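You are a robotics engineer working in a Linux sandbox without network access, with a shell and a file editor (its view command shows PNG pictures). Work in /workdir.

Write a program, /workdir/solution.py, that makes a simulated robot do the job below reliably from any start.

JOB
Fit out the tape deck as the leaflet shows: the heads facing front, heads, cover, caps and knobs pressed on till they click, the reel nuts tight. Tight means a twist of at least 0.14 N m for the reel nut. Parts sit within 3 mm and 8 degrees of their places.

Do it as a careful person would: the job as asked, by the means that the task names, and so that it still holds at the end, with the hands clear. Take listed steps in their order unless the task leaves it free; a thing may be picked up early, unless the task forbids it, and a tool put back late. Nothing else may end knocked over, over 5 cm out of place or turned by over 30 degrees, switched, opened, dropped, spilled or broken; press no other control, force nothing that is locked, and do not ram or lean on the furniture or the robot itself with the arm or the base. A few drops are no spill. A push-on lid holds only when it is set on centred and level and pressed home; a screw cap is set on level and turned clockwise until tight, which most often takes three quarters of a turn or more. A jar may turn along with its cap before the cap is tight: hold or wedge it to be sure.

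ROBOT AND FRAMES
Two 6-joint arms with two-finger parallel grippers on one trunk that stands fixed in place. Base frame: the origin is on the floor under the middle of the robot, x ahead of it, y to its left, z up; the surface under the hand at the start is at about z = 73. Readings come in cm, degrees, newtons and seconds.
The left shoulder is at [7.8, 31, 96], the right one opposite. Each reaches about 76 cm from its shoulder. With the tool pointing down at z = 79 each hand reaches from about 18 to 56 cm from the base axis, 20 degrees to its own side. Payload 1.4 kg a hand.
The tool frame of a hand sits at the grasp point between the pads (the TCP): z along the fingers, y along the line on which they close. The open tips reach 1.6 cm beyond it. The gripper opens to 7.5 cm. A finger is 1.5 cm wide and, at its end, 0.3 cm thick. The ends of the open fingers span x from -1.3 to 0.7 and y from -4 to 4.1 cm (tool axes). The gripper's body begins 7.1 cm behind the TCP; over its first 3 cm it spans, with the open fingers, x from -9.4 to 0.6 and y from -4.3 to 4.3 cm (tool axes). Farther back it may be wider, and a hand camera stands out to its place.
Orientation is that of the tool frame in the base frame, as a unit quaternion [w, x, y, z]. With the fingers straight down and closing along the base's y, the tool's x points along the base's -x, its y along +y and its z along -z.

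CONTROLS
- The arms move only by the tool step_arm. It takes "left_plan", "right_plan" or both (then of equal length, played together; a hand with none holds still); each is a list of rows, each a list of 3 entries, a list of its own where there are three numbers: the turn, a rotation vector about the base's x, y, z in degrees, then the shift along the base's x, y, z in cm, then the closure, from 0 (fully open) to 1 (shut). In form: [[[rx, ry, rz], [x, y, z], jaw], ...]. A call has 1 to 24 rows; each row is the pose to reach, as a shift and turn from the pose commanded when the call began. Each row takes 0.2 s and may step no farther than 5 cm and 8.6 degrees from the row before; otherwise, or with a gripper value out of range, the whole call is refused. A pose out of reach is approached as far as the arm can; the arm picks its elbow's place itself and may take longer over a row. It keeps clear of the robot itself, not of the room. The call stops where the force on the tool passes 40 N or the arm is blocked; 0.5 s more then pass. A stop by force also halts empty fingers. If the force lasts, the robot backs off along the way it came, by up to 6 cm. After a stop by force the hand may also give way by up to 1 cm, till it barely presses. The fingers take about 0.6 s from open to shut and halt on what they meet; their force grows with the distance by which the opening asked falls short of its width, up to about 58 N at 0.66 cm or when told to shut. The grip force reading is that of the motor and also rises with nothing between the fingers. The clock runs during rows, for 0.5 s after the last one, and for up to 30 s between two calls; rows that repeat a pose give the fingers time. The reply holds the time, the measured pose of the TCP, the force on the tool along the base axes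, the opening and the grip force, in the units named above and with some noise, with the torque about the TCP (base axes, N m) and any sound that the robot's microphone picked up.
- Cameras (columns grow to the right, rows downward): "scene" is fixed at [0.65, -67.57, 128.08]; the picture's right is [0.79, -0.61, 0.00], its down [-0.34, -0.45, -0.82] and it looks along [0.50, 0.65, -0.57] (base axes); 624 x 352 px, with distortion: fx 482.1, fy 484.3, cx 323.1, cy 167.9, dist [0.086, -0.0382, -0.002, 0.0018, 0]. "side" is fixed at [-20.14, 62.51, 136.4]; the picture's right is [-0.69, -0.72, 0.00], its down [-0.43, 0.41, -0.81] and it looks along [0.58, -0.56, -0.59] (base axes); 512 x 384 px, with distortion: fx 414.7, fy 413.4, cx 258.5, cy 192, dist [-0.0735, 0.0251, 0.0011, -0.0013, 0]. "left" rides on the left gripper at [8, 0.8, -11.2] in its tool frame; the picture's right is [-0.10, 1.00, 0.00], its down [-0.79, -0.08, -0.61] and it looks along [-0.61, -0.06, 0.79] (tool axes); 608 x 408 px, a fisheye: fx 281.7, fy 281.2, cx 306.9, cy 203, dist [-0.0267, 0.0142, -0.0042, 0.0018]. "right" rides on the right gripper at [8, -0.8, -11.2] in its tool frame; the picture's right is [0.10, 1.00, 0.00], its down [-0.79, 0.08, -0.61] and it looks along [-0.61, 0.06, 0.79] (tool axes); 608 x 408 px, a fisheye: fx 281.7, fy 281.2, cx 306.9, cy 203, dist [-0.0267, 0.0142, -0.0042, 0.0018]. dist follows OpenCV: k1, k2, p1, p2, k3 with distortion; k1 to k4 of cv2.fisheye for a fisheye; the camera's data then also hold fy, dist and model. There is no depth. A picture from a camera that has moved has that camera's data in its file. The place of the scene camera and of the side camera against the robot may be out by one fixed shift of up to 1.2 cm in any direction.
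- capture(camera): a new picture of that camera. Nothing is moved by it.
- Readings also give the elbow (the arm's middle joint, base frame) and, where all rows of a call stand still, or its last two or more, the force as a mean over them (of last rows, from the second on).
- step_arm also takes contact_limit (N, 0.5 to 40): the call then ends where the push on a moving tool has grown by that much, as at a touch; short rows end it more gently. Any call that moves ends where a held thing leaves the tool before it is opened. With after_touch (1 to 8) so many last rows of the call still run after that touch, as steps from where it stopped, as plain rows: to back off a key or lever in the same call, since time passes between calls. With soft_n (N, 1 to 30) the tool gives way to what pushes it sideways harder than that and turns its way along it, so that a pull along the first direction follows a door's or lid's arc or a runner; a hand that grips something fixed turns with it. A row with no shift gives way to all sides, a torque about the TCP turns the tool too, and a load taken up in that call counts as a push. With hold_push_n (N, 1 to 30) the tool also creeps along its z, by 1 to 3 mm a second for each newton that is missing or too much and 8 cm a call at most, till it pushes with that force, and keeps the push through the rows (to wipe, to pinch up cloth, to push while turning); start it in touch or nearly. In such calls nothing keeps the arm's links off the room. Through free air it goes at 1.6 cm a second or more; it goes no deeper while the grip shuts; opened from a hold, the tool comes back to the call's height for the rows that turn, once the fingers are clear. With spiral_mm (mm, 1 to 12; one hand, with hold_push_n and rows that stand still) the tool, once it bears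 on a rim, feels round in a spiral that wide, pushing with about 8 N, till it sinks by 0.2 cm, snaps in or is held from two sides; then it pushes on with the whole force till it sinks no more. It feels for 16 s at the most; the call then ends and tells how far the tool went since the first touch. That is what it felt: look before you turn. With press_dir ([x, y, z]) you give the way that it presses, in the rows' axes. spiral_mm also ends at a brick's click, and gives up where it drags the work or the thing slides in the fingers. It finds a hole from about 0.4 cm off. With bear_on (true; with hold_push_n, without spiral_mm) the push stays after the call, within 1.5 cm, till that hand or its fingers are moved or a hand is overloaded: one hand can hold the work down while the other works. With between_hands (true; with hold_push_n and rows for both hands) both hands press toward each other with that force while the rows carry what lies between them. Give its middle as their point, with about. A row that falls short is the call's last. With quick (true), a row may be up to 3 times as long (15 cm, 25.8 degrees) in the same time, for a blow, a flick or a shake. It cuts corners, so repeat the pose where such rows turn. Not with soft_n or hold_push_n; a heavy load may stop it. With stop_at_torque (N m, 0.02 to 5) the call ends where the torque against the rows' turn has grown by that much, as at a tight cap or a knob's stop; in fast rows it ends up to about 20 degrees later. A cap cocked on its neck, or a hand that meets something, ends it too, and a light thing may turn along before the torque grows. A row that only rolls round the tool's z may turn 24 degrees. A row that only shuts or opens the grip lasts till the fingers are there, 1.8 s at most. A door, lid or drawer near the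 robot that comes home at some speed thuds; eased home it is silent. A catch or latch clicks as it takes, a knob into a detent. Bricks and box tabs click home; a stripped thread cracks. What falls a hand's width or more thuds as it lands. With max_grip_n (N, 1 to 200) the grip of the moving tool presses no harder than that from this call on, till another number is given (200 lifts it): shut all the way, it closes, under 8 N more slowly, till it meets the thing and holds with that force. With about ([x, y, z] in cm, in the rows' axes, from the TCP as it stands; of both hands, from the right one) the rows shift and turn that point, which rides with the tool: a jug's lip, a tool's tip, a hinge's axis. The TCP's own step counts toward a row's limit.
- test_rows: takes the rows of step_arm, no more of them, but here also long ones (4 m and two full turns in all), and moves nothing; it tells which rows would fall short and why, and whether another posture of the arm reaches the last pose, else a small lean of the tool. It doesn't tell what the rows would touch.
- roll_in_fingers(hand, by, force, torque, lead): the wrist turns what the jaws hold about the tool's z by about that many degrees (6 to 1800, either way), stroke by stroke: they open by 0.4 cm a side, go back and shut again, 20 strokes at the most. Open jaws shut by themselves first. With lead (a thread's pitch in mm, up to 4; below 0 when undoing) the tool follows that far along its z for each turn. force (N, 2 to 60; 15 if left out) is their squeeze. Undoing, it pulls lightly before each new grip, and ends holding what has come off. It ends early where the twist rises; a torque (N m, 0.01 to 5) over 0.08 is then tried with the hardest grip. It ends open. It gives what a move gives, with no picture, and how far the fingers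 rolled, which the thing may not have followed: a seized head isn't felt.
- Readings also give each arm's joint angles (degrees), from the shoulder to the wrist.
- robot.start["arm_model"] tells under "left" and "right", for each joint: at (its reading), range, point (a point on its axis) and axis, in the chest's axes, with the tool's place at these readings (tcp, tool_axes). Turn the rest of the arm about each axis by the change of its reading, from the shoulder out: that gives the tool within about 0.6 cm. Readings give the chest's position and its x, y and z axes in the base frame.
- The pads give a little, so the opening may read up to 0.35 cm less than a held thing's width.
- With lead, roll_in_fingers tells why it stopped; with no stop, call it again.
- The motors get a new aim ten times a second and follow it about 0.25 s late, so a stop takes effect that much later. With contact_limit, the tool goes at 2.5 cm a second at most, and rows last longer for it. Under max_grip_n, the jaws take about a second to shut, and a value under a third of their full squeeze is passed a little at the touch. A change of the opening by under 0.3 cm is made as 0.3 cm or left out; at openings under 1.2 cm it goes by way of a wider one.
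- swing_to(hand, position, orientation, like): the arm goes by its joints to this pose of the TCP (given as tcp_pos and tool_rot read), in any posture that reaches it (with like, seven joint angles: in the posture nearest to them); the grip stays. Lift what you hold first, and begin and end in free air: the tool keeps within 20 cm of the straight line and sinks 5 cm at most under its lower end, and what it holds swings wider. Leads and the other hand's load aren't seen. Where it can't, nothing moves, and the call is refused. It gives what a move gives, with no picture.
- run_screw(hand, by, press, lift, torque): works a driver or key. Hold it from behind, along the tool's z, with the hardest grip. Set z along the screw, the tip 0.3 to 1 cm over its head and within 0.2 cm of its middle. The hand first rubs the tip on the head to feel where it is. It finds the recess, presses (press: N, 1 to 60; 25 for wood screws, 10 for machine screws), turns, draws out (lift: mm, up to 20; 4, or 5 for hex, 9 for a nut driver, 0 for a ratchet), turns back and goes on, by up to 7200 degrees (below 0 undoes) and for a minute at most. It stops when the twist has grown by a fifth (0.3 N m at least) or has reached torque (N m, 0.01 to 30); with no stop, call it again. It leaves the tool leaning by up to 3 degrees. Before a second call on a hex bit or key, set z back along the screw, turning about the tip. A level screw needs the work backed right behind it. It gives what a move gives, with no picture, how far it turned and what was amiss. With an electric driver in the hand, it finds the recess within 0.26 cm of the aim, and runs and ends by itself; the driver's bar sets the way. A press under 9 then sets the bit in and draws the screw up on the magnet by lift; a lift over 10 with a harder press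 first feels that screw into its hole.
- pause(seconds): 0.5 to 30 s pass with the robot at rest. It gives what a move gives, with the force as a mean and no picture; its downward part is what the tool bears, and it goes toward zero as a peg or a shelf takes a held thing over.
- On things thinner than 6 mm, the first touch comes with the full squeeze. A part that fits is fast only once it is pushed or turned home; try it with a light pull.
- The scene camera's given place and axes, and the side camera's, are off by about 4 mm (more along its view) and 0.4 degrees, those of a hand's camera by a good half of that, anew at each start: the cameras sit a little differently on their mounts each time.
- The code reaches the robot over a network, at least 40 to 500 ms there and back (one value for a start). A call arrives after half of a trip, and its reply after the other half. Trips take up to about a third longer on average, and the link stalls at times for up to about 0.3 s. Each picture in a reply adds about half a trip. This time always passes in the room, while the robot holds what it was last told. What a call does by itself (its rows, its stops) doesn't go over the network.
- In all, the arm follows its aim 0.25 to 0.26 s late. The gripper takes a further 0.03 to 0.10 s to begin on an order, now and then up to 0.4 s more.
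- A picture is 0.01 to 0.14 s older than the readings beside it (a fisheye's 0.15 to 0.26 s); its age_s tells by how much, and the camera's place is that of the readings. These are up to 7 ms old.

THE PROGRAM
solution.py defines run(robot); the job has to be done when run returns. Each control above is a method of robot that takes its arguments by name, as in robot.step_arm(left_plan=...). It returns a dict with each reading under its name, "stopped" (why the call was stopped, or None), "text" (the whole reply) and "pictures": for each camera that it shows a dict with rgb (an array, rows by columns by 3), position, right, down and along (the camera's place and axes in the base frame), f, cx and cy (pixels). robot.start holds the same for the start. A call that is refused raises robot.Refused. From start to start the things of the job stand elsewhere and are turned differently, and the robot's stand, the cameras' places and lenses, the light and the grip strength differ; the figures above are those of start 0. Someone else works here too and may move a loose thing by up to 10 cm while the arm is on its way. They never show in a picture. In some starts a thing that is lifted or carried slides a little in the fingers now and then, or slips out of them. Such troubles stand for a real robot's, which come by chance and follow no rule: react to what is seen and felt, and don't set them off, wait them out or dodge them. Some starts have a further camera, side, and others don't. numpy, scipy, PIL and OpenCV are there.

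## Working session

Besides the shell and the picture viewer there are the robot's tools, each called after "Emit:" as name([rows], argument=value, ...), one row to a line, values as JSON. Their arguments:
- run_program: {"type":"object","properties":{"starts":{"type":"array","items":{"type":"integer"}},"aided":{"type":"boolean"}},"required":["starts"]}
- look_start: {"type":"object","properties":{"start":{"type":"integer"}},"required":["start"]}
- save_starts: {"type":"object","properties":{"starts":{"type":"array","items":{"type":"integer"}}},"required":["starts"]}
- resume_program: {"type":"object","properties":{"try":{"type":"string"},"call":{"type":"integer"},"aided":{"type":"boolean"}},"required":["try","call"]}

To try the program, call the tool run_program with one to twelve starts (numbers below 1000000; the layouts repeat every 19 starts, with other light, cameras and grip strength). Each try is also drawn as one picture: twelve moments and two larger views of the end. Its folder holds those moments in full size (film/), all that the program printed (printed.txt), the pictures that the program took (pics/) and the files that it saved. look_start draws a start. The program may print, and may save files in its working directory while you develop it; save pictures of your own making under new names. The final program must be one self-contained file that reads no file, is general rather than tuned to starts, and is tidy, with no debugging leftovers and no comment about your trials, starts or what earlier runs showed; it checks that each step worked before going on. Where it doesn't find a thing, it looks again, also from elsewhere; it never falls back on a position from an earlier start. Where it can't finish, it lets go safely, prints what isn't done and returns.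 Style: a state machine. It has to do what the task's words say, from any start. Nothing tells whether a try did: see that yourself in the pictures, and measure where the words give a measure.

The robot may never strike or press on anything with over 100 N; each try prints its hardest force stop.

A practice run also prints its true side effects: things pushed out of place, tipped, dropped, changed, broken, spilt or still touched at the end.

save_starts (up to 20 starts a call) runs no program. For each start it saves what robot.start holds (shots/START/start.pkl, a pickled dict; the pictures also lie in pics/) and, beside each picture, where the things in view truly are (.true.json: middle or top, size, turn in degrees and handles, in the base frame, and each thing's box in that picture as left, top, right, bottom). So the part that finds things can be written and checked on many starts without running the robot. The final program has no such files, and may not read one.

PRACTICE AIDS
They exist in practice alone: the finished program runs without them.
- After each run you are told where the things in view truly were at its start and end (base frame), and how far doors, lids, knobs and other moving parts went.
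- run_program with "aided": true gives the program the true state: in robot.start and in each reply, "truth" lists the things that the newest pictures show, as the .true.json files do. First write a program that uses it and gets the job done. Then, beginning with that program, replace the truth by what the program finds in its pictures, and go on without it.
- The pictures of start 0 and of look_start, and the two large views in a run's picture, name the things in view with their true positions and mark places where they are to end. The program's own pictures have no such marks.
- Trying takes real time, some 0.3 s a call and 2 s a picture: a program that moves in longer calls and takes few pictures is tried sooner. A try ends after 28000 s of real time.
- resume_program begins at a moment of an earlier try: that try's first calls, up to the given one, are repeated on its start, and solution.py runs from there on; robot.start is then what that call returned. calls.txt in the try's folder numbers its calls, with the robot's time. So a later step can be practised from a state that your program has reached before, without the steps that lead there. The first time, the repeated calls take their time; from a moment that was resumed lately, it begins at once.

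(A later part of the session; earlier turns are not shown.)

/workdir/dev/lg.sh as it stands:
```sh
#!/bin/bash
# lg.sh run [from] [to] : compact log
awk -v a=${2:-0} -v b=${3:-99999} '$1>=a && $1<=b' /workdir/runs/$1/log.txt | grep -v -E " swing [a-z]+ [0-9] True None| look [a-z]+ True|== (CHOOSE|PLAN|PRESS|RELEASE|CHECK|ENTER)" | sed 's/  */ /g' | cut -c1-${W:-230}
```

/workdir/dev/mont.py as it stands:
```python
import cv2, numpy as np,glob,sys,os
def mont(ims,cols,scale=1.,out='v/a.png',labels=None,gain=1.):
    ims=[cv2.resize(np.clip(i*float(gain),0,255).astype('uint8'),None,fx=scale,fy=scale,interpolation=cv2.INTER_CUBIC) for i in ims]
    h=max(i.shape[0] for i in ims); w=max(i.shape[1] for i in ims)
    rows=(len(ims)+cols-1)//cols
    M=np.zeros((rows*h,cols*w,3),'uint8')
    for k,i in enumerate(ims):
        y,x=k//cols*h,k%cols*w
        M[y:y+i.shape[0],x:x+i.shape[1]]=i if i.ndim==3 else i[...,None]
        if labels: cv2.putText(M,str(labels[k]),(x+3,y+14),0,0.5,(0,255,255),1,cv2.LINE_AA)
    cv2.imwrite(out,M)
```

```bash
cd /workdir; cat src/i_planning.py
```

```text
# ---------------------------------------------------------------------------------------------- room to move

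# The table and the mat are sunk a little here, since the fingers have to come near them.
ROOM = Thing('room', Shape(blocks=[(*TABLE_X, *TABLE_Y, -5, TABLE_Z - 0.3), (*MAT.blocks[0, :2].ravel(), -5, -0.3),
                                   (-60, -52.0, -4, 40, -5, 90), (-60, -50.5, -4, 4, -5, 90), (-30, 30, 20, 40, -5, 27)], step=50), np.eye(4))
TRUNK = Shape([(5.5, 78, 101, 6, y) for y in (-30, 30)], [(-9, 16, -42, 42, 78, 88)], step=50)  # in the base frame
BULK = Shape(blocks=[(-9.4, 10.2, -4.3, 4.3, -24, -6), (-6.4, 0.7, -4.6, 4.6, -6, 1.5)], step=50)  # of a hand, in its tool's frame
REEL_ROOM = Shape([(6.6, -0.3, 1.9)], step=50)  # what is left to a reel on its stand, which tips at a touch
LOWEST_CORNERS = np.array([(0.7, 0, 1.55), (-0.45, 0, 1.55), (-9.4, 0, -6.6), (10.5, 0, -11.1)])


def balls(points, radius):
    points = np.reshape(points, (-1, 3))
    return np.c_[points, np.full(len(points), radius)]


def finger_balls():
    """Small balls along the faces of a finger whose inner face is at y = 0."""
    parts = []
    for (a, b), step in zip(itertools.pairwise(np.array(FINGER)), (0.35, 0.7, 1.0)):
        for z, far, inner, outer in a + np.outer(spread(0, 1, step / (a[0] - b[0])), b - a):
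            parts.append(balls(grid(spread(far, FINGER_NEAR, step), (inner, outer), (z,)), 0.25 * (step - 0.35)))
    return np.vstack(parts)


FINGER_BALLS = finger_balls()
PALM_BALLS = np.vstack([balls(grid(spread(-8.7, 0, 1.25), spread(-3.6, 3.6, 1.2), (-7.2, -8.4, -9.6)), 0.9),
                        balls(grid(spread(-2, 7.5, 1.0), (-0.6, 0.6), (-12.6,)), 1.0),
                        balls(grid((8.0, 9.5), (-1.3, 0, 1.3), (-12.1, -13.0)), 1.0), balls(grid((-4.4,), (0,), (-12, -14.5, -17)), 3.4)])


def arm_balls(arm, q, opening):
    """Balls that fill the hand and the forearm at some joint angles, as rows of a place in the world and a radius."""
    tool, points, _ = arm.calibration.frames(q)
    finger = FINGER_BALLS + (0, opening / 2, 0, 0)
    hand, wrist = np.vstack([finger, finger * (1, -1, 1, 1), PALM_BALLS]), apply(tool, (-4.4, 0, -16.6))
    return np.vstack([np.c_[apply(tool, hand[:, :3]), hand[:, 3]], balls(wrist + 5.5 * unit(points[4] - wrist), 3.8),
                      balls(points[3], 4.5), balls(np.linspace(points[2], points[3], 6), 3.5)])


def clearance(filling, things, most=2.0):
    """The gap between a set of balls and the nearest of the things, up to a most."""
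    for thing in things:
        near = filling[length(filling[:, :3] - thing.centre) < thing.shape.radius + filling[:, 3] + most]
        if len(near):
            most = min(most, (thing.distances(near[:, :3]) - near[:, 3]).min())
    return most


def obstacles(arm, *but):
    things = [t for t in arm.bench.things + arm.bench.unseen if t not in but]
    things = [Thing('reel', REEL_ROOM, t.pose) if t.kind is REELS and stand_under(t) else t for t in things]
    return things + [ROOM, Thing('trunk', TRUNK, arm.calibration.base())]


def other_hand(arm, lift=0.0):
    return [Thing('hand', BULK, pose(lift * EZ) @ other.tool) for other in arm.bench.arms if other is not arm]


def strain(arm, tools):
    """How awkward each of an array of tool poses is for an arm; infinite where it can't take it."""
    q, room = arm.calibration.joints(tools)
    wrist = np.degrees(q[:, 4:] - arm.calibration.kinematics.limits[4:].mean(1)) / (75, 130)
    return np.where(room > 1.5, np.interp(room, (1.5, 4, 10), (2.5, 0.7, 0)) + 0.7 * length(wrist) ** 2, np.inf)


def way_to(arm, tool, load=None):
    """Joint angles through which the arm gets to a tool pose clear of all things, as low as may be, or None.

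    The load is what the hand holds, as a thing whose pose is given in the tool's frame.
    """
    things, opening = obstacles(arm) + other_hand(arm), max(arm.opening, (1 - arm.closure) * FULL_OPENING)
    kinematics = arm.calibration.kinematics

    def gap(q):
        carried = [balls(apply(arm.calibration.frames(q)[0] @ load.pose, load.shape.skin), 0)] if load else []
        return clearance(np.vstack([arm_balls(arm, q, opening), *carried]), things)

    def raised(q, height):
        at, points, axes = kinematics.forward(q)
        slope = cross(axes[1], at[:3, 3] - points[1])[2]
        return tuple(np.clip(np.add(q, (0, height / slope, 0, 0, 0, 0)), *(kinematics.limits + (DEGREE, -DEGREE)).T))

    def margin(q, most):
        at = kinematics.forward(q)[0]
        return min([most] + [0.8 * free - 0.1 + 0.1 * most * length(difference(at, end) * LEVERS) for end, free in ends])

    @functools.cache
    def clear(a, b, most):
        steps = np.linspace(a, b, 2 + int(abs(np.subtract(b, a)).max() / (3.5 * DEGREE)))[1:]
        return all(gap(q) > margin(q, most) for q in [*steps[2::4], *steps])

    start, goal = map(tuple, kinematics.solve([arm.reading, arm.calibration.reading(tool)])[0])
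    ends = [(kinematics.forward(q)[0], gap(q)) for q in (start, goal)]
    rises = sorted(itertools.product((1, 4, 9, 15), repeat=2), key=sum)
    for way in [[goal]] + [[raised(start, a), raised(goal, b), goal] for a, b in rises]:
        if all(clear(a, b, 1.5) for a, b in reversed(list(itertools.pairwise([start, *way])))):
            return np.array(way)
    limits = kinematics.limits + np.outer((2, 2, 2, 2, 4, 2), (DEGREE, -DEGREE))
    limits[2, 0] = 35 * DEGREE
    ways = (explore(start, goal, limits, functools.partial(clear, most=most)) for most in (1.5, 0.6))
    return next((np.array(way) for way in ways if way), None)


def explore(start, goal, limits, clear):
    """Corners of a way between two sets of joint angles, found by growing a tree of clear steps from each; or None."""
    random, trees = np.random.default_rng(0), [{start: [start]}, {goal: [goal]}]
    for count in range(600):
        tree, other = trees[::1 if count % 2 else -1]
        root = list(tree)[random.integers(len(tree))]
        aim = np.array(next(iter(other))) - root
        step = random.normal(0, random.uniform(3, 14) * DEGREE, 6) * (0.7, 0.7, 1, 1.5, 1.5, 1.5) + aim * random.uniform(0, 0.5, 6) * (count % 3 > 0)
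        corner = tuple(np.clip(root + step, *limits.T))
        if clear(root, corner):
            tree[corner] = tree[root] + [corner]
            nearest = min(other, key=lambda q: length(np.subtract(q, corner)))
            if clear(corner, nearest):
                corners, way = (tree[corner] + other[nearest][::-1])[::1 if count % 2 else -1], [start]
                while way[-1] != goal:
                    ahead = corners[corners.index(way[-1]) + 1:]
                    way.append(next((q for q in ahead[:0:-1] if clear(way[-1], q)), ahead[0]))
                return way[1:]
    return None


def easiest(arm, tools, costs, opening, gap, things):
    """Those of an array of tool poses that an arm can take with a gap to the things, the cheapest first."""
    costs = costs + strain(arm, tools)
    for k in np.argsort(costs)[:200]:
        if np.isfinite(costs[k]) and clearance(arm_balls(arm, arm.calibration.joints(tools[k])[0][0], opening), things) > gap:
            yield tools[k]


def viewpoint(arm, place, distance, unlike=(), screens=(), slant=20):
    """A tool pose from which the arm's camera sees a place past some screens, and otherwise than from some eye points, or None."""
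    tools, costs, eye = [], [], arm.calibration.mount[:3, 3]
    for swivel, tilt, lean in itertools.product(range(-80, 81, 20), range(-30, 41, 10), (-25, 0, 25)):
        axes = hand_axes(heading(place - arm.foot) + swivel, tilt) @ turn(EX, lean)
        back = axes @ unit(np.array([0.33, 0, -1]))
        cost = ((angle_between(back, EZ) - slant) / 18) ** 2 + abs(lean) / 50
        cost += sum(4 * math.exp(-(angle_between(back, other - place) / 22) ** 2) for other in unlike)
        for farther in (0, 3, 6, 10, 15):
            tools.append(pose(place + (distance + farther) * back - axes @ eye, axes))
            costs.append(cost + 0.22 * farther)
    around = place + circle(0.9, 0, 1)[:, :3]
    clear = easiest(arm, np.array(tools), costs, FULL_OPENING, 1.6, obstacles(arm) + (other_hand(arm) + other_hand(arm, 4.0)) * bool(screens))
    rated = [(sum(t.hides(apply(tool, eye), around, 0.1).mean() for t in screens) + 0.005 * k, tool)
             for k, tool in zip(range(40 if screens else 1), clear)]
    return min([*rated, (0.7, None)], key=first)[1]


# ---------------------------------------------------------------------------------------------- planning grasps

PLAY = 0.8  # by how much the fingers open wider than a part, at the least
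RISE = 3.5  # how far hand and part move away from a place before they travel
BITES = [((0.1, 0, 1.05), 0.0), ((0.35, 0, 1.25), 0.15), ((0.1, 0, 1.5), 0.5), ((0.0, 0, 1.8), 1.3)]  # a part's middle in the tool's frame, and its cost


@dataclass
class Grasp:
    tool: np.ndarray  # in the part's frame
    width: float
    cost: float


def pinches(middle, closing, width, angles, cost=0.0):
    """Grasps that close along an axis through a point, from directions round that axis."""
    start = -EZ if closing[2] == 0 else EX
    axes = [turn(closing, angle) @ np.c_[cross(closing, start), closing, start] for angle in angles]
    return [Grasp(pose(middle - r @ bite, r), width, cost + extra) for r in axes for bite, extra in BITES]


@functools.cache
def grasps_of(kind):
    shape, all_round = kind.shape, range(0, 360, 10)
    if shape is REEL:
        return [Grasp(pose((-5.6, 0, 0.6), np.c_[side * EY, side * EZ, EX]), 1.2, 0.0) for side in (-1, 1)]
    if shape is HEAD:
        sides = [((0, 0, 0.95), EX, 1.96, 0.0), ((0, -0.2, 0.98), EY, 1.97, 0.4), ((0, 0, 0.655), EZ, 2.61, 1.0)]
        return [g for middle, axis, width, cost in sides for sign in (-1, 1) for g in pinches(middle, sign * axis, width, all_round, cost)]
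    if shape is COVER:
        return [g for sign in (-1, 1) for g in pinches((0, 0, 2.1), sign * EY, 3.18, all_round)]
    radius = shape.high[0]
    ends = [z for r, z0, z1, _, _ in shape.drums if r > radius - 0.05 for z in (z0, z1)]
    return pinches((0, 0, (min(ends) + max(ends)) / 2), EY, 2 * radius, all_round)


@dataclass
class Site:
    """A place where a part is or may be put, with the poses that are as good as one another there."""
    part: Thing
    rise: float = 0.0  # how far it has to go straight up to come free
    seat: 'Seat' = None
    tilts: tuple = (0,)  # of a reel
    drops: tuple = (0,)  # from how far above it may be let slide into place

    def __post_init__(self):
        kind, at = self.part.kind, self.part.pose
        spins = np.arange(0, 360, 5 if kind is REELS else 15) if kind.round else (0,)
        flips = (0, 180) if kind.reversible and not self.seat and kind is not REELS else (0,)
        choices = list(itertools.product(spins, flips, self.tilts, self.drops))
        self.poses = np.array([at @ pose(drop * EZ, turn(EZ, spin)) @ moved(np.eye(4), spin=flip * DEGREE * EX, about=kind.shape.centre)
                               @ moved(np.eye(4), spin=tilt * DEGREE * EY, about=(0, 0, 0.6) if self.seat else (-STAND.high[0], 0, 0))
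                               for spin, flip, tilt, drop in choices])
        self.costs = np.array([(tilt / 9) ** 2 * (4 if self.seat else 1) + 0.5 * drop for _, _, tilt, drop in choices])
        self.floor = at[2, 3] if at[2, 2] > 0.99 and self.rise else apply(at, kind.shape.skin)[:, 2].min()


@dataclass
class Stop:
    """How a hand stands at a site, and by which shifts it comes and goes there, empty and loaded."""
    site: Site
    pose: np.ndarray  # the part's
    tool: np.ndarray
    opening: float
    empty_way: list
    loaded_way: list
    cost: float


@dataclass
class Leg:
    """One carry of a part."""
    arm: Arm
    grasp: Grasp
    start: Stop
    end: Stop


def rough_costs(arm, site, grasps):
    """What each pose of a site (rows) with each grasp (columns) costs, but for the things around."""
    tools = site.poses[:, None] @ np.array([g.tool for g in grasps])
    costs, tools = np.full(tools.shape[:2], np.inf), tools.reshape(-1, 4, 4)
    if site.part.kind is REELS:
        extra = np.zeros(len(tools))
    else:
        heights = (tools[:, 2, :3] @ LOWEST_CORNERS.T + tools[:, 2, 3:]) - site.floor
        tilts = np.degrees(np.arctan2(-tools[:, 2, 0], -tools[:, 2, 2]))
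        extra = np.interp(heights[:, :2].min(1), (0.15, 0.35), (0.8, 0)) + 3 * abs(tools[:, 2, 1]) + ((tilts - 12) / 50) ** 2
        extra[(heights[:, :2].min(1) < 0.15) | (heights.min(1) < (-2.5 if site.seat else 0)) | (abs(tools[:, 2, 1]) > 0.2)] = np.inf
    fit = np.isfinite(extra)
    if fit.any():
        costs.ravel()[fit] = extra[fit] + np.maximum(strain(arm, tools[fit]), 0.8 * strain(arm, pose(max(RISE, site.rise + 1) * EZ) @ tools[fit]))
    return costs + site.costs[:, None]


def tightness(gap):
    return np.interp(gap, (-0.2, 0.1, 0.3, 0.6), (7, 2, 0.6, 0), left=np.inf)


def stop_at(arm, site, at, grasp, part):
    """Works out the room that a hand has at a site where it holds the part at a pose, and its ways there."""
    tool, things = at @ grasp.tool, obstacles(arm, part)
    q, own = arm.calibration.joints(tool)[0][0], Thing(part.name, part.shape, at)
    empty, loaded = arm_balls(arm, q, grasp.width + PLAY), np.vstack([arm_balls(arm, q, grasp.width), balls(apply(at, part.shape.skin), 0)])
    gap = clearance(empty, things)
    if gap < -0.2:
        return Stop(site, at, tool, 0, [], [], np.inf)
    things, here = [t for t in things if clearance(loaded, [t], 9) < 9], strain(arm, tool)[0]

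    def best(ways, filling, own):
        rated = []
        for way in ways:
            shifts = [s for a, b in itertools.pairwise([0 * EZ, *way]) for s in np.linspace(a, b, 4)[1:] if length(s) > 0.9]
            gaps = [min(clearance(filling + (*s, 0), things, 0.6), clearance(filling + (*s, 0), own, 0.4) + 0.25) for s in shifts]
            cost = tightness(min(gaps)) + 0.3 * bool(rated) + 0.4 * max(strain(arm, np.array([pose(s) @ tool for s in way])).max() - here, 0)
            rated.append((cost, way))
            if cost < 0.7:
                break
        return min(rated, key=first)

    slants = [[RISE * (EZ + 0.4 * side)] for side in (0 * EX, EX, -EX, -EY, EY)]
    back = unit(tool[:3, 2] * (-1, -1, 0))
    empty_ways = [[3 * back, 3 * back + RISE * EZ], [3 * back + EZ]] if part.kind is REELS else [slants[0], [RISE * unit(EZ - 2 * tool[:3, 2])], *slants[1:]]
    empty_cost, empty_way = best(empty_ways, empty, [own] * (part.kind is not REELS))
    if site.rise:
        loaded_cost, loaded_way = 0, [max(RISE * (site.seat is None), site.rise + 1) * EZ]
    else:
        loaded_cost, loaded_way = best(slants, loaded, [])
    wider = max(more for more in (0, 0.4, 0.8) if clearance(arm_balls(arm, q, grasp.width + PLAY + more), things) > min(gap, 0.5) - 0.01)
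    opening = grasp.width + PLAY + wider + 1.2 * (part.kind is REELS and not site.seat)
    return Stop(site, at, tool, min(opening, FULL_OPENING), empty_way, loaded_way, max(tightness(gap), empty_cost, loaded_cost) + 0.3 * (0.8 - wider))


def route(arms, part, sites, shunned):
    """The cheapest carries from the first site to the second, by way of any of the others, and their cost.

    Tool poses like the shunned ones, which have failed before, cost more.
    """
    grasps, stops = grasps_of(part.kind), {}
    costs = [np.array([rough_costs(arm, site, grasps) + 0.25 for arm in arms]) for site in sites]
    for site, cost in zip(sites[:2], costs):
        tools = site.poses[:, None] @ np.array([g.tool for g in grasps])
        for tool in shunned:
            cost += 1.5 * np.exp(-np.sum((tools - tool)[..., :3, :] ** 2 * (4, 4, 4, 0.1), axis=(2, 3)))
    least, own = np.array([c.min(1) for c in costs]), np.array([g.cost for g in grasps]) + 2.5
    for _ in range(500):
        to_go = np.where(np.arange(len(sites)) == 1, 0, np.inf)
        for _ in range(3 if len(sites) > 2 else 1):
            arrivals = least + to_go[:, None, None]
            departures = least + arrivals.min(0) + own
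            to_go = np.minimum(to_go, departures.min((1, 2)))
        if not np.isfinite(to_go[0]):
            break
        keys, here = [], 0
        while here != 1 and len(keys) < 8:
            a, g = np.unravel_index(np.argmin(departures[here]), least.shape[1:])
            there = np.argmin(arrivals[:, a, g])
            keys, here = keys + [(s, a, np.argmin(costs[s][a, :, g]), g) for s in (here, there)], there
        if here == 1 and all(key in stops for key in keys):
            return [Leg(arms[k[1]], grasps[k[3]], stops[k], stops[end]) for k, end in zip(keys[::2], keys[1::2])], to_go[0]
        for s, a, v, g in set(keys) - set(stops):
            stop = stops[s, a, v, g] = stop_at(arms[a], sites[s], sites[s].poses[v], grasps[g], part)
            costs[s][a, v, g] += stop.cost - 0.25
            least[s, a, g] = costs[s][a, :, g].min()
    return None, np.inf


def free_sites(bench, part):
    """Sites on the mat and on the deck's plate where a part can be put down to be taken anew."""
    kind, size = part.kind, min(part.shape.high[:2])
    places = grid(spread(-40, 40, 1), spread(-12, 12, 1), (0,)).reshape(-1, 3)
    places[:, 2] = floor_heights(places, bench.deck)
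    things = [t for t in bench.things if t is not part]
    rims = abs(abs(apply(inverse(bench.deck.pose), places)[:, :2]) - DECK.high[:2])
    free = np.min([t.distances(places + 1.3 * EZ) if t is not bench.deck else POSTS_ONLY.distances(apply(inverse(t.pose), places + 1.3 * EZ))
                   for t in things], axis=0)
    free = np.minimum(free, np.where(places[:, 2] > 0, rims.min(1) + 1.5, bench.deck.distances(places)))
    spots = []
    for k in np.argsort(-free):
        if free[k] > size + 2 and len(spots) < 12 and all(length(places[k] - other) > 6 for other in spots):
            spots.append(places[k])
    undersides = {HEAD: (EX, -EX, EY), COVER: (-EZ, EY)}.get(part.shape, (-EZ,) + (EX,) * int(part.pose[2, 2] < -0.5 and not kind.reversible))
    sites = []
    for spot, underside in itertools.product(spots, undersides):
        for direction in (0,) if kind.round and underside[2] else range(0, 360, 30):
            lying = Thing(part.name, part.shape, resting(part.shape, underside, spot, spot[2], direction), kind)
            skin = apply(lying.pose, part.shape.skin)
            if (floor_heights(skin, bench.deck) == spot[2]).all() and clearance(balls(skin + 1.5 * EZ, 0), things) > 1:
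                sites.append(Site(lying))
    return sites


def site_of(part):
    """The site where a loose part is."""
    return Site(part, rise=(3.5 if part.kind is REELS else 1.0) * bool(stand_under(part)), tilts=(2, 5, 8, 11, 14) if part.kind is REELS else (0,))


def pull_for(bench, part, goal):
    """The shift along the mat that best frees an upright part which stands too near a reel to be taken well; else None."""
    def carries(shift):
        return route(bench.arms, part, [Site(Thing(part.name, part.shape, pose(shift) @ part.pose, part.kind)), goal], [])

    away = min([(part.centre - t.centre) * (1, 1, 0) for t in bench.parts if t.kind is REELS], key=length, default=99 * EX)
    if length(away) > 11.5 or part.pose[2, 2] < 0.99:
        return None
    legs, cost = carries(0 * EX)
    if legs and legs[0].start.cost < 1.2:
        return None
    skin, things = apply(part.pose, part.shape.skin) + 0.2 * EZ, [t for t in bench.things if t is not part]
    shifts = [far * turn(EZ, angle) @ unit(away) for angle in range(-60, 61, 30) for far in (2.3, 3.5)]
    shifts = [shift for shift in shifts if clearance(balls(skin + np.array([[0.5 * shift], [shift]]), 0), things) > 0.7]
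    return min([(cost - 1, None)] + [(carries(shift)[1] + 0.1 * length(shift), shift) for shift in shifts], key=first)[1]


def touch_pose(arm, part, point, pull=0 * EX):
    """A tool pose in which the shut fingers' lowest edge is on a point of a part's top, with room for a pull; or None."""
    choices, things = list(itertools.product(range(0, 360, 15), range(20, 51, 5))), obstacles(arm, part)
    tools = np.array([pose(point + 0.4 * EZ, hand_axes(*choice)) @ pose(-LOWEST_CORNERS[0]) for choice in choices])
    for tool in easiest(arm, tools, [tilt / 40 for _, tilt in choices], 0, 0.5, things):
        if list(easiest(arm, (pose(pull) @ tool)[None], 0, 0, 0.5, things)):
            return pose(-0.4 * EZ) @ tool
    return None


def plan(bench, part, start, goal, shunned):
    """The carries that take a part from one site to another, or None."""
    legs, cost = route(bench.arms, part, [start, goal], shunned)
    if cost > 7 and part.kind is not REELS:
        legs, cost = min((legs, cost), route(bench.arms, part, [start, goal, *free_sites(bench, part)], shunned), key=lambda found: found[1])
    note('plan', part.name, round(cost, 1), [(l.arm.side, l.grasp.width, describe(l.start), describe(l.end)) for l in legs or []])  # dev
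    return legs


# ---------------------------------------------------------------------------------------------- the leaflet

@dataclass(eq=False)
class Seat:
    """Where a part belongs on the deck."""
    name: str
    kind: Kind
    place: tuple  # x, y and z in the deck's frame
    entry: float  # how far above that the part meets its post or slot
    clicks: bool = False
    done: bool = False

    def pose(self, bench):
        return bench.deck.pose @ pose(self.place)

    def site(self, bench):
        options = dict(tilts=(0, 2, 4), drops=(0.2, 0.7, 1.2)) if self.kind is REELS else {}
        return Site(Thing(self.name, self.kind.shape, self.pose(bench), self.kind), self.entry, self, **options)


def leaflet():
    """The steps in their order; within a step the order is free."""
    sides, roller_posts = ('left', 'right'), {'pinch': PINCH_POST, 'left guide': GUIDE_POSTS[0], 'right guide': GUIDE_POSTS[1]}
    return [[Seat(kind.name, kind, (*slot, 0.8), 0.65, True) for kind, slot in zip(HEADS, SLOTS)],
            [Seat('capstan sleeve', SLEEVES, (*CAPSTAN, 0.4), 1.8)],
            [Seat(f'{name} roller', PINCH_ROLLERS if name == 'pinch' else GUIDE_ROLLERS, (*post, 0.3 if name == 'pinch' else 0.4), 2.8)
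             for name, post in roller_posts.items()],
            [Seat(f'cap of the {name} roller', CAPS, (*post, 2.05), 1.15, True) for name, post in roller_posts.items()],
            [Seat('head cover', COVERS, (*SLOTS[1], 0), 1.8, True)],
            [Seat(f'knob {k + 1}', KNOBS, (*post, 0.4), 1.1, True) for k, post in enumerate(KNOB_POSTS)],
            [Seat(f'{side} reel table', REEL_TABLES, (*at, 0.3), 4.4) for side, at in zip(sides, SPINDLES)],
            [Seat(f'{name} reel', REELS, (*at, 1.9), 2.8) for name, at in zip(('full', 'empty'), SPINDLES)],
            [Seat(f'{side} reel nut', NUTS, (*at, 3.1), 1.6) for side, at in zip(sides, SPINDLES)]]
```

```bash
cd /workdir; sed -n 283,306p src/j_job.py; ls runs | grep ^018; for s in 194 188; do echo "=== $s"; W=200 dev/lg.sh 018_start$s | grep -n -E "cover|TROUBLE|height|pushed" | head -60; done
```

```text
        """Draws a reel table out from beside a reel, with a corner of the shut fingers in its bore."""
        part, before, self.tries = self.part, self.part.centre, self.tries + 1
        arm = min(self.bench.arms, key=lambda a: length(a.foot - before))
        tool = self.hover_over(arm, apply(part.pose, part.shape.high[2] * EZ), self.pull)
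        if not self.confirm([arm.look()]):
            return State.FIND
        tool = pose((part.centre - before) * (1, 1, 0)) @ tool
        arm.move(pose(0.5 * EZ) @ tool, pace=0.4)
        arm.settle(pose(0.5 * EZ) @ tool, 0.12, 2)
        arm.move(pose(-0.6 * EZ) @ tool, pose(self.pull - 0.6 * EZ) @ tool, pace=0.15)
        note('   dragged', self.pull, apply(arm.tool, LOWEST_CORNERS[0]) - apply(tool, LOWEST_CORNERS[0]), arm.felt('ft_force'), arm.sounds)  # dev
        part.pose = pose((arm.tool - tool)[:3, 3] * (1, 1, 0)) @ part.pose
        self.shift(arm, [RISE * EZ], pace=0.4)
        return State.PLAN if self.still_there(arm) else State.FIND

    def pick(self):
        arm, part, stop, grasp = self.arm, self.part, self.leg.start, self.leg.grasp
        planned, above = part.pose, pose(stop.empty_way[-1]) @ stop.tool
        low = slant_of(arm, above, part.centre) > FLAT or part.kind is REELS
        if low and not self.confirm(self.view_of(part.centre, 20 + part.shape.radius)):
            return State.FIND
        arm.set_opening(stop.opening)
        self.travel(arm, part.pose @ inverse(planned) @ above)
        view = arm.look()
018_start179
018_start182
018_start183
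018_start187
018_start188
018_start189
018_start192
018_start194
=== 194
3: 31 found ((reel [-35.5 8.0 3.8] 1.53 0) (reel [35.5 8.0 3.8] 1.35 0) (cover [40.1 -7.5 1.6] 1.43 0) (reel table [23.5 9.9 .80] 1.48 0) (reel table [-26.2 12.1 .80] 1.46 0) (reel nut [22.8 2.5 .85] 1.
6: 31 plan cover inf ()
7: 31 !! TROUBLE Trouble('no way was found to take the cover')
8: 31 == RECOVER head cover t 52.30
9: 32 == FIND head cover t 68.00
10: 37 found ((cover [40.1 -7.5 1.6] 1.48 0))
12: 37 plan cover inf ()
13: 37 !! TROUBLE Trouble('no way was found to take the cover')
14: 37 == RECOVER head cover t 77.50
15: 38 == FIND head cover t 81.00
16: 42 found ((cover [40.1 -7.5 1.6] 1.47 0))
18: 42 plan cover inf ()
19: 42 !! TROUBLE Trouble('no way was found to take the cover')
20: 42 == RECOVER head cover t 88.10
21: 43 == FIND head cover t 91.40
22: 47 found ((cover [40.1 -7.5 1.6] 1.39 0))
24: 47 plan cover 4.00 ((right 3.18 h90 t40 c0.0 [40. -7.] h-180 t40 c0.0 ))
25: 47 == PICK head cover t 98.50
38: 69 height [-.03 .01 .72] [-.50 .77 -.00] 0.84
39: 71 height [-.02 .01 .68] [-.18 .74 .00] 0.69
40: 71 == PUSH_HOME head cover t 133.90
41: 76 pushed [.15 -.21 -.93] [7.5 -6.4 34.4] 
42: 79 height [-.01 .00 1.5] [.13 .27 -.00] 0.42
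43: 81 height [.01 -.00 1.3] [-.07 -.09 .00] 0.40
44: 81 !! TROUBLE Trouble('the cover has not stayed in its place')
45: 81 == RECOVER head cover t 152.10
46: 82 == FIND head cover t 154.10
50: 98 doubtful ((cover [-1.9 -4.6 6.6] 0.74 0) (cover [-1.9 -4.6 6.6] 0.74 0))
51: 103 closer cover 0.85 [.31 -4.8 6.6] 0.00
53: 108 closer cover 0.73 [-.18 -4.8 6.6] 0.00
62: 148 == FIND head cover t 353.30
73: 203 !! TROUBLE Hopeless('the head cover was not found')
=== 188
3: 30 found ((reel [-35.5 8.1 3.8] 1.56 0) (reel [35.5 8.0 3.8] 1.37 0) (cover [40.2 -7.4 1.6] 1.31 0) (reel table [23.6 10.0 .80] 1.42 0) (reel table [-25.8 10.8 .80] 1.31 0) (reel nut [24.8 .63 .85] 1
46: 91 !! TROUBLE Trouble('the record head has turned in the fingers')
80: 137 height [-.01 -.00 .01] [-.69 -.39 -.00] 1.01
159: 234 height [.01 -.00 -.00] [-.19 .38 .00] 1.00
206: 294 height [.02 .00 .01] [.47 .29 -.00] 1.05
207: 294 plan cover inf ()
208: 294 !! TROUBLE Trouble('no way was found to take the cover')
209: 294 == RECOVER head cover t 382.30
210: 295 == FIND head cover t 383.90
211: 300 found ((cover [40.1 -7.7 1.6] 1.19 0))
213: 300 plan cover 4.60 ((right 3.18 h90 t50 c0.0 [40. -8.] h180 t50 c0.1 ))
214: 300 == PICK head cover t 393.30
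228: 327 height [.01 -.01 .06] [-.32 -.04 .00] 1.22
229: 327 == PUSH_HOME head cover t 428.90
230: 332 pushed [.04 -.09 -.81] [4.2 -7.6 26.3] 
231: 335 height [.01 -.00 -.09] [-.07 -.00 -.00] 1.23
232: 335 == PUSH_HOME head cover t 442.80
233: 340 pushed [.26 -.33 -1.2] [3.3 -7.6 28.2] 
234: 343 height [.01 .00 -.07] [-.10 -.05 .00] 1.25
235: 343 == PUSH_HOME head cover t 456.80
236: 348 pushed [.31 -.45 -1.3] [5.0 -7.7 33.4] 
237: 351 height [.02 .00 -.10] [-.04 -.03 -.00] 1.23
238: 351 == PUSH_HOME head cover t 470.40
239: 356 pushed [.28 -.46 -1.4] [8.5 -14.0 35.6] 
240: 359 height [.02 .01 -.09] [.08 -.00 .00] 1.24
241: 359 == PUSH_HOME head cover t 485.00
242: 359 !! TROUBLE Hopeless('the head cover would not go all the way down')
```

```bash
cd /workdir; W=220 dev/lg.sh 018_start188 294 335; echo; W=220 dev/lg.sh 018_start194 47 82; cat dev/dv.py
```

```text
 294 height [.02 .00 .01] [.47 .29 -.00] 1.05
 294 plan cover inf ()
 294 !! TROUBLE Trouble('no way was found to take the cover')
 294 == RECOVER head cover t 382.30
 295 == FIND head cover t 383.90
 300 found ((cover [40.1 -7.7 1.6] 1.19 0))
 300 doubtful ()
 300 plan cover 4.60 ((right 3.18 h90 t50 c0.0 [40. -8.] h180 t50 c0.1 ))
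 300 == PICK head cover t 393.30
 302 track [-.04 .23 -.02] [.00 .00 -.04] 1.18
 308 down [.02 -.10 -.05] [-.79 -.08 2.9] None
 309 shut 3.14 3.18 [.01 -.11 -.10]
 310 grip [.02 .00 .00] 0.27 [.37]
 314 look right False [0 0] [124 167] [.01 -.08 .06]
 314 grip [.00 .00 .05] 0.24 [.40]
 316 hover [.02 .15 2.4] [.40 -.17 -.15]
 317 hover [-.02 -.04 1.9] [-.46 .12 .08]
 318 peck [-.28 .02 1.3] 1.80 [1.0 -1.0 .67] 
 319 lowered [-.30 -.02 .36] [-.19 .15 2.0] 
 320 press 14 [-.31 -.12 -.27] [-.82 .98 .43] [5.5 -5.6 12.7] None
 321 press 22 [-.31 -.19 -.56] [-1.5 1.6 .38] [5.8 -4.4 22.1] None
 322 press 30 [-.26 -.45 -1.1] [-2.1 1.7 .40] [7.6 .17 27.1] None
 327 height [.01 -.01 .06] [-.32 -.04 .00] 1.22
 327 == PUSH_HOME head cover t 428.90
 332 pushed [.04 -.09 -.81] [4.2 -7.6 26.3] 
 335 height [.01 -.00 -.09] [-.07 -.00 -.00] 1.23
 335 == PUSH_HOME head cover t 442.80

 47 found ((cover [40.1 -7.5 1.6] 1.39 0))
 47 doubtful ()
 47 plan cover 4.00 ((right 3.18 h90 t40 c0.0 [40. -7.] h-180 t40 c0.0 ))
 47 == PICK head cover t 98.50
 50 track [-.00 -.05 .03] [.00 .00 .01] 1.21
 52 down [.16 .07 .13] [-1.5 -1.0 2.5] None
 54 shut 3.13 3.18 [-.12 .01 -.05]
 55 grip [-.15 -.00 .00] -0.31 [.27]
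 58 pitched 0.40 0.00 [.00 .00 .00]
 58 grip [-.02 .00 -.00] -0.18 [.26]
 60 hover [.03 -.02 2.5] [-.20 .02 .15]
 61 peck [-.10 -.05 1.3] 1.80 [-2.8 7.1 3.1] 
 62 lowered [-.11 -.14 .96] [5.8 -.20 13.3] 
 63 press 14 [.08 -.26 .27] [-1.2 1.1 -.61] [11.8 -4.2 23.1] None
 64 press 22 [.24 -.58 -.44] [-2.2 .96 -.52] [8.8 -1.1 28.5] None
 65 press 30 [.26 -.70 -.79] [-2.8 1.0 -.49] [10.1 1.2 35.0] None
 69 height [-.03 .01 .72] [-.50 .77 -.00] 0.84
 71 height [-.02 .01 .68] [-.18 .74 .00] 0.69
 71 == PUSH_HOME head cover t 133.90
 76 pushed [.15 -.21 -.93] [7.5 -6.4 34.4] 
 79 height [-.01 .00 1.5] [.13 .27 -.00] 0.42
 81 height [.01 -.00 1.3] [-.07 -.09 .00] 0.40
 81 !! TROUBLE Trouble('the cover has not stayed in its place')
 81 == RECOVER head cover t 152.10
 82 == FIND head cover t 154.10
"""helpers to look into a recorded run"""
import sys; sys.path.insert(0,'/workdir/dev')
import runner,lib,cv2,numpy as np
from mont import mont
m=runner.module(lambda *a:print(*map(runner.fmt,a))); globals().update({k:v for k,v in vars(m).items() if not k.startswith('__')})
class Replay:
    class Refused(Exception): pass
    def __init__(s,run,n): s.c=lib.calls(run); s.n=n; s.start=lib.unpack(s.c[0][2])
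    def __getattr__(s,name):
        def call(**kw):
            s.n+=1; assert s.c[s.n][0]==name,(s.n,name,s.c[s.n][0]); return lib.unpack(s.c[s.n][2])
        return call
def job_at(run,n):
    """the job at the last checkpoint at or before call n, with a replaying robot"""
    k,name,data=[c for c in runner.checkpoints(run) if c[0]<=n][-1]; r=Replay(run,k); job,_=runner.loads(m,data,r); job.state=m.State[name]; return job
def view_at(run,n,job=None):
    """job, arm and the (model-placed) view of capture n"""
    job=job or job_at(run,n-1); r=job.robot; o=r.c[n][2]; side=r.c[n][1]['camera']
    for a in job.bench.arms:
        last=[c[2] for c in r.c[:n] if f'{a.side}_plan' in c[1]]
        if last: a.note(last[-1])
    arm=[a for a in job.bench.arms if a.side==side][0]; r.n=n-1
    return job,arm,arm.picture()
def img(v): return v.colour[...,::-1].clip(0,255).astype('u1').copy()
def dots(im,px,col,k=2):
    for x,y in px:
        if np.isfinite(x) and abs(x)<2000 and abs(y)<2000: cv2.circle(im,(int(round((x+.5)*k-.5)),int(round((y+.5)*k-.5))),1,col,-1)
def big(v,k=2,gain=1.): return cv2.resize((img(v)*float(gain)).clip(0,255).astype('u1'),None,fx=k,fy=k,interpolation=cv2.INTER_CUBIC)
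def crop(v,c,h,n=260,things=(),gain=1.):
    z=unit(c-v.eye); x=unit(cross(z,EZ)); y=cross(z,x); g=np.linspace(-h,h,n)
    im=(sample(v.colour,v.pixels(c+g[None,:,None]*x+g[:,None,None]*y))[...,::-1]*gain).clip(0,255).astype('u1').copy()
    for t in things:
        P=seen_edges(t.shape,t.pose,v,())[:,:3]-v.eye; P=P*(length(c-v.eye)/(P@z))[:,None]
        for a,b in zip(P@x,P@y): cv2.circle(im,(int((a+h)/2/h*(n-1)),int((b+h)/2/h*(n-1))),1,(0,255,0),-1)
    return im
class Halt(Exception): pass
def upto(run,n):
    """replays the job up to just before call n"""
    job=job_at(run,n-1); r=job.robot; real=Replay.__getattr__
    def ga(s,name):
        f=real(s,name)
        def g(**kw):
            if s.n==n-1: raise Halt
            return f(**kw)
        return g
    Replay.__getattr__=ga; nt=m.note; m.note=lambda *a:None
    try:
        while True: job.state=getattr(job,job.state.value)()
    except Halt: pass
    Replay.__getattr__=real; m.note=nt; return job
```

```bash
cd /workdir; cat dev/pics.py dev/crop.py; cat src/b_shapes.py | sed -n 50,104p; sed -n 1,110p src/e_scene.py
```

```text
"""pics.py run calls... : montage of captures into v/a.png"""
import sys; sys.path.insert(0,'/workdir/dev')
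import lib,numpy as np,cv2
c=lib.calls(sys.argv[1]); I=[]
for n in sys.argv[2:]:
    n=int(n); im=np.asarray(lib.unpack(c[n][2])['pictures'][c[n][1]['camera']]['rgb'])[...,::-1].copy(); cv2.putText(im,str(n),(5,25),0,.8,(255,255,255),2); I.append(im)
w=2 if len(I)<=4 else 3
while len(I)%w: I.append(0*I[0])
cv2.imwrite('/workdir/v/a.png',np.vstack([np.hstack(I[k:k+w]) for k in range(0,len(I),w)]))
"""crop.py run x0 y0 x1 y1 scale calls... : montage of crops of captures into v/a.png"""
import sys; sys.path.insert(0,'/workdir/dev')
import lib,numpy as np,cv2
c=lib.calls(sys.argv[1]); I=[]; x0,y0,x1,y1,s=map(int,sys.argv[2:7])
for n in sys.argv[7:]:
    n=int(n); im=np.asarray(lib.unpack(c[n][2])['pictures'][c[n][1]['camera']]['rgb'])[y0:y1,x0:x1,::-1].copy(); im=cv2.resize(im,None,fx=s,fy=s,interpolation=cv2.INTER_CUBIC); cv2.putText(im,str(n),(5,25),0,.8,(255,255,255),2); I.append(im)
w=2 if len(I)<=4 else 3
while len(I)%w: I.append(0*I[0])
cv2.imwrite('/workdir/v/a.png',np.vstack([np.hstack(I[k:k+w]) for k in range(0,len(I),w)]))
        corners = np.vstack([s.corners for s in solids])
        self.skin = np.vstack([corners, skin])
        self.low, self.high = corners.min(0), corners.max(0)
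        self.centre = (self.low + self.high) / 2
        self.radius = length(corners - self.centre).max()
        self.balls = np.array([np.r_[s.corners.mean(0), length(s.corners - s.corners.mean(0)).max()] for s in solids])

    def hides(self, eye, points, margin):
        """Whether the body, grown by a margin, stands between the eye and each point."""
        hidden, rays = np.zeros(len(points), bool), points - eye
        centres = self.balls[:, :3] - eye
        in_line = length(centres) ** 2 - (unit(rays) @ centres.T) ** 2 < (self.balls[:, 3] + margin) ** 2
        for k in np.nonzero(in_line.any(0))[0]:
            solid, near = self.solids[k], in_line[:, k]
            slope = solid.normals @ rays[near].T + 1e-9
            crossing = (margin - solid.normals @ eye - solid.offsets)[:, None] / slope
            hidden[near] |= np.where(slope < 0, crossing, 0).max(0) < np.where(slope > 0, crossing, 1).min(0).clip(max=1)
        return hidden


class Shape(Body):
    """A thing made of upright drums (radius, bottom, top[, x, y]) and blocks (ranges of x, y and z)."""

    def __init__(self, drums=(), blocks=(), rings=(), step=0.25):
        self.drums = [(*d, 0.0, 0.0)[:5] for d in drums]
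        self.blocks, self.step = np.reshape(blocks, (-1, 3, 2)), step
        edges = [circle(r, z, step, x, y) for r, z0, z1, x, y in self.drums for z in (z0, z1)]
        for x0, x1, y0, y1, z0, z1 in blocks:
            edges += [rectangle(x0, x1, y0, y1, z, step) for z in (z0, z1)]
            edges += [segment((x, y, z0), (x, y, z1), step) for x in (x0, x1) for y in (y0, y1)]
        waists = [circle(r, z, 0.5, x, y) for r, z0, z1, x, y in self.drums for z in spread(z0, z1, 0.6)[1:-1]]
        super().__init__([drum(*d) for d in self.drums] + [block(*b) for b in blocks], np.vstack(edges + waists)[::2, :3])
        self.edges = np.vstack(edges + [circle(r, z, step) for r, z in rings])

    def distances(self, points):
        """How far each point lies from the shape; below zero inside."""
        (x, y, z), nearest = points.T, np.inf
        beyond = [[np.hypot(x - a, y - b) - radius, np.maximum(z0 - z, z - z1)] for radius, z0, z1, a, b in self.drums]
        beyond += [np.maximum(ends[:, 0] - points, points - ends[:, 1]).T for ends in self.blocks]
        for gaps in map(np.array, beyond):
            nearest = np.minimum(nearest, length(gaps.clip(min=0).T) + gaps.max(0).clip(max=0))
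        return nearest

    def outline(self, eye):
        """The edges and flanks that show from an eye point (all in the shape's own frame)."""
        edges = [self.edges]
        for radius, z0, z1, x, y in self.drums:
            toward = np.array([eye[0] - x, eye[1] - y, 0.0])
            if length(toward) > 2 * radius:
                angle = math.degrees(math.acos(radius / length(toward)))
                for side in (-1, 1):
                    foot = (x, y, 0) + radius * turn(EZ, side * angle) @ unit(toward)
                    edges.append(segment(foot + z0 * EZ, foot + z1 * EZ, self.step))
        edges = np.vstack(edges)
        return edges[~self.hides(eye, edges[:, :3], -0.02)]


# ---------------------------------------------------------------------------------------------- the things

# The world frame lies in the middle of the mat's top: x to the robot's right, y away from it, z up.
# The deck's frame lies in the middle of its plate: x to the right as seen from its front, y to its back.

MAT_HEIGHT = 73.9  # roughly, in the robot's base frame
MAT_INNER, MAT_OUTER = (42.38, 14.85), (42.92, 15.43)
TABLE_Z, PLATE_Z = -0.9, 5.0
TABLE_X, TABLE_Y = (-50.3, 52.0), (-19.5, 40.0)
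WORK_AREA = np.array([(-49.3, 51.0), (-19.5, 18.0)])  # the part of the table where a hand can take things
PLATE = (17.0, 12.49)

SLOTS = [(-3.4, -5.2), (0.0, -5.2), (3.4, -5.2)]
CAPSTAN, PINCH_POST, GUIDE_POSTS = (9.4, -4.6), (9.4, -7.2), [(-14.0, -4.5), (14.2, -4.5)]
KNOB_POSTS = [(-5.0, -10.2), (-9.5, -10.2), (-14.0, -10.2)]
SPINDLES = [(-8.5, 5.0), (8.5, 5.0)]
POSTS = [(CAPSTAN, 2.2), (PINCH_POST, 3.2)] + [(p, 3.2) for p in GUIDE_POSTS] + [(p, 1.5) for p in KNOB_POSTS]

DECK = Shape(drums=[d for p, top in POSTS for d in ((0.65, 0, 0.4, *p), (0.3, 0.4, top, *p))]
             + [d for p in SPINDLES for d in ((1.2, 0, 0.3, *p), (0.38, 0.3, 4.7, *p))]
             + [(0.25, 0, 1.8, x, -5.2) for x in (-6, 6)],
             blocks=[(-17.6, 17.6, -13.1, 13.1, -5, -0.05), (-5.05, 5.05, -6.2, -4.2, 0, 0.79),
                     (-0.7, 5.3, -11.5, -10.1, 0, 0.6)], step=0.5)
POSTS_ONLY = Shape(DECK.drums, DECK.blocks[1:].reshape(-1, 6), step=5)
MAT = Shape(blocks=[(-MAT_OUTER[0], MAT_OUTER[0], -MAT_OUTER[1], MAT_OUTER[1], TABLE_Z, 0)], step=1.0)
HOLDER = Shape(blocks=[(-1.2, 1.2, -0.8, 0.8, 0, 1.0)])
STAND = Shape([(1.6, 0, 3.2), (0.3, 3.2, 4.1)], step=0.6)
HEAD = Shape(drums=[(0.93, 0.15, 1.8, 0, -0.26)], blocks=[(-0.98, 0.98, -0.78, 0.78, 0, 1.96), (-0.6, 0.6, -0.2, 0.2, -0.65, 0)])
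COVER = Shape(blocks=[(-6.68, 6.68, -1.59, 1.59, 3.0, 3.29), (-6.68, 6.68, 1.3, 1.59, 0, 3.0),
                      (-6.68, -5.3, -1.59, 1.3, 0, 3.0), (5.3, 6.68, -1.59, 1.3, 0, 3.0)], step=0.5)
SLEEVE = Shape([(0.66, 0, 2.2)], rings=[(0.32, 2.2)])
PINCH_ROLLER = Shape([(1.49, 0.1, 1.6)], rings=[(0.66, 1.6), (0.31, 1.6)])
GUIDE_ROLLER = Shape([(1.17, 0, 0.28), (0.87, 0.28, 1.32), (1.17, 1.32, 1.6)], rings=[(0.33, 0), (0.33, 1.6)])
CAP = Shape([(0.78, 0, 1.53)])
KNOB = Shape([(1.09, 0, 1.64)])
REEL_TABLE = Shape([(1.2, 0, 1.0), (2.7, 1.0, 1.6)], rings=[(0.42, 1.6)])
REEL = Shape([(6.3, 0, 0.1), (2.2, 0.1, 1.1), (6.3, 1.1, 1.2)], rings=[(2.16, 1.2), (0.42, 1.2)], step=0.6)
NUT = Shape([(1.07, 0, 0.5), (1.47, 0.5, 1.7)], rings=[(0.42, 1.7)])


# Colours as brightness, warmth and greenness against the mat's (logarithmic), each with its spread
TINTS = np.array([[1 / 3, 1 / 3, 1 / 3], [0.5, 0, -0.5], [-0.25, 0.5, -0.25]])
BLACK, CHROME = ((-0.4, 0.08, 0.01), (0.28, 0.08, 0.05)), ((0.6, 0.12, -0.01), (0.42, 0.16, 0.08))
RED, GREEN = ((0.2, 0.55, -0.22), (0.4, 0.2, 0.09)), ((0.0, -0.04, 0.32), (0.35, 0.12, 0.1))
BLUE, CREAM = ((0.1, -0.33, -0.05), (0.4, 0.14, 0.06)), ((0.58, 0.17, 0.03), (0.3, 0.08, 0.05))
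AMBER, BRASS = ((0.2, 0.57, 0.15), (0.45, 0.13, 0.06)), ((-0.2, 0.48, 0.13), (0.5, 0.17, 0.07))
ORANGE, WOOD = ((0.15, 0.8, 0.1), (0.4, 0.16, 0.08)), ((0.35, 0.38, 0.05), (0.4, 0.11, 0.06))
SILVER, TAPE = ((0.5, 0.17, 0.02), (0.3, 0.09, 0.05)), ((-0.3, 0.4, -0.02), (0.35, 0.12, 0.06))
RUBBER, MIRROR = ((-0.6, 0.07, 0.0), (0.24, 0.08, 0.05)), ((0.55, 0.06, 0.0), (0.6, 0.13, 0.06))
GREY_BLACK, SHADE = ((-0.22, 0.04, 0.01), (0.3, 0.08, 0.05)), ((-0.6, 0.1, 0.0), (0.5, 0.4, 0.15))
FLOOR_TINTS = {TABLE_Z: (0.1, 0.05, 0.09), 0.0: (0, 0, 0), PLATE_Z: (0.92, 0.12, 0.03)}


def painted(colour, *points):
    """Spots on a thing's surface: rows of a place, the colour there and that colour's spread."""
    points = np.vstack([np.reshape(p, (-1, np.shape(p)[-1]))[:, :3] for p in points])
    return np.c_[points, np.tile(np.ravel(colour), (len(points), 1))]


def rings_of(colour, *rings):
    return painted(colour, *[circle(radius, z, 2.0) for radius, z in rings])


def head_spots(colour):
    return np.vstack([painted(colour, grid((-0.6, 0, 0.6), (-0.4, 0.5), (0, 1.96)), grid((-0.98, 0.98), (-0.4, 0.4), (0.4, 1.0, 1.6)),
                              grid((-0.6, 0, 0.6), (0.78,), (0.4, 1.6))),
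                      painted(MIRROR, grid((-0.3, 0.3), (-1.15,), (0.5, 1.0, 1.5))),
                      painted(AMBER, grid((-0.3, 0.3), (-0.2, 0.2), (-0.4,)), grid((-0.6, 0.6), (0,), (-0.2, -0.45)))])


@dataclass(eq=False)
class Kind:
    """A sort of part: its shape, the colours on it, how many there are and the ways in which it can lie."""
    name: str
    shape: Shape
    colours: list  # those that stand out against the mat
    spots: np.ndarray
    count: int
    undersides: tuple  # the directions that may point down, the usual one first
    round: bool = True
    reversible: bool = False
    stand: Shape = None  # what it may be kept on
    stand_height: float = 0.0
    plain: float = 1.0  # the sight that leaves no doubt
    shading: float = 0.0  # by how much its sides are darker than its top
    mirrors: bool = False  # so that it has its colour only where it reflects what is above

    def spot_normals(self):
        return unit(np.array([self.shape.distances(self.spots[:, :3] + step) - self.shape.distances(self.spots[:, :3] - step)
                              for step in 0.1 * np.eye(3)]).T)


ENDS_OR_SIDE = (-EZ, EZ, EX)
HEADS = [Kind(f'{name} head', HEAD, [colour] * (name != 'erase'), head_spots(colour), 1, (-EX, EX, EY, EZ, -EY),
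              round=False, stand=HOLDER, stand_height=1.0, plain=0.95, shading=0.55)
         for name, colour in (('erase', GREY_BLACK), ('record', RED), ('play', GREEN))]
SLEEVES = Kind('capstan sleeve', SLEEVE, [BRASS], rings_of(BRASS, (0.5, 0), (0.66, 0.6), (0.66, 1.6), (0.5, 2.2)), 1, (-EZ, EX), reversible=True)
PINCH_ROLLERS = Kind('pinch roller', PINCH_ROLLER, [RUBBER, BRASS], np.vstack([rings_of(RUBBER, (1.1, 0.1), (1.49, 0.8), (1.1, 1.6)),
                                                              rings_of(BRASS, (0.5, 0.1), (0.5, 1.6))]), 1, (-EZ, EX), reversible=True)
GUIDE_ROLLERS = Kind('guide roller', GUIDE_ROLLER, [CHROME], np.vstack([rings_of(CHROME, (0.8, 0), (0.87, 0.6), (0.87, 1.0), (0.8, 1.6)),
                                                              rings_of(SHADE, (0.1, 0), (0.1, 1.6))[::2]]), 2, (-EZ, EX), reversible=True, mirrors=True)
CAPS = Kind('cap', CAP, [BLUE], np.vstack([rings_of(BLUE, (0.55, 0), (0.78, 0.8), (0.55, 1.53), (0.1, 1.53)), rings_of(SHADE, (0.1, 0))]), 3, ENDS_OR_SIDE)
KNOBS = Kind('knob', KNOB, [CREAM], np.vstack([rings_of(CREAM, (0.75, 0), (1.09, 0.8), (0.75, 1.64), (0.1, 1.64)), rings_of(SHADE, (0.1, 0))]), 3, ENDS_OR_SIDE)
COVERS = Kind('cover', COVER, [ORANGE], painted(ORANGE, grid(spread(-6, 6, 2), (-1, 1), (3.0, 3.29)), grid(spread(-6, 6, 2), (1.3, 1.59), (1.5,)),
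                                      grid((-6, 6), (-1.59,), (0.7, 1.5, 2.3))), 1, (-EZ, EZ, EY, -EY), round=False)
REEL_TABLES = Kind('reel table', REEL_TABLE, [BLACK], rings_of(BLACK, (0.9, 0), (2.2, 1.0), (1.2, 1.6), (2.2, 1.6)), 2, (-EZ, EZ, unit(np.array([1, 0, -1.5]))))
REELS = Kind('reel', REEL, [SILVER], rings_of(SILVER, (2.6, 0), (5.8, 0), (2.6, 1.2), (5.8, 1.2)), 2, (-EZ,), reversible=True, stand=STAND, stand_height=3.2)
```

```bash
cd /workdir; python dev/pics.py 018_start188 314 327 335 359 343 351
```

```text
(no output)
```

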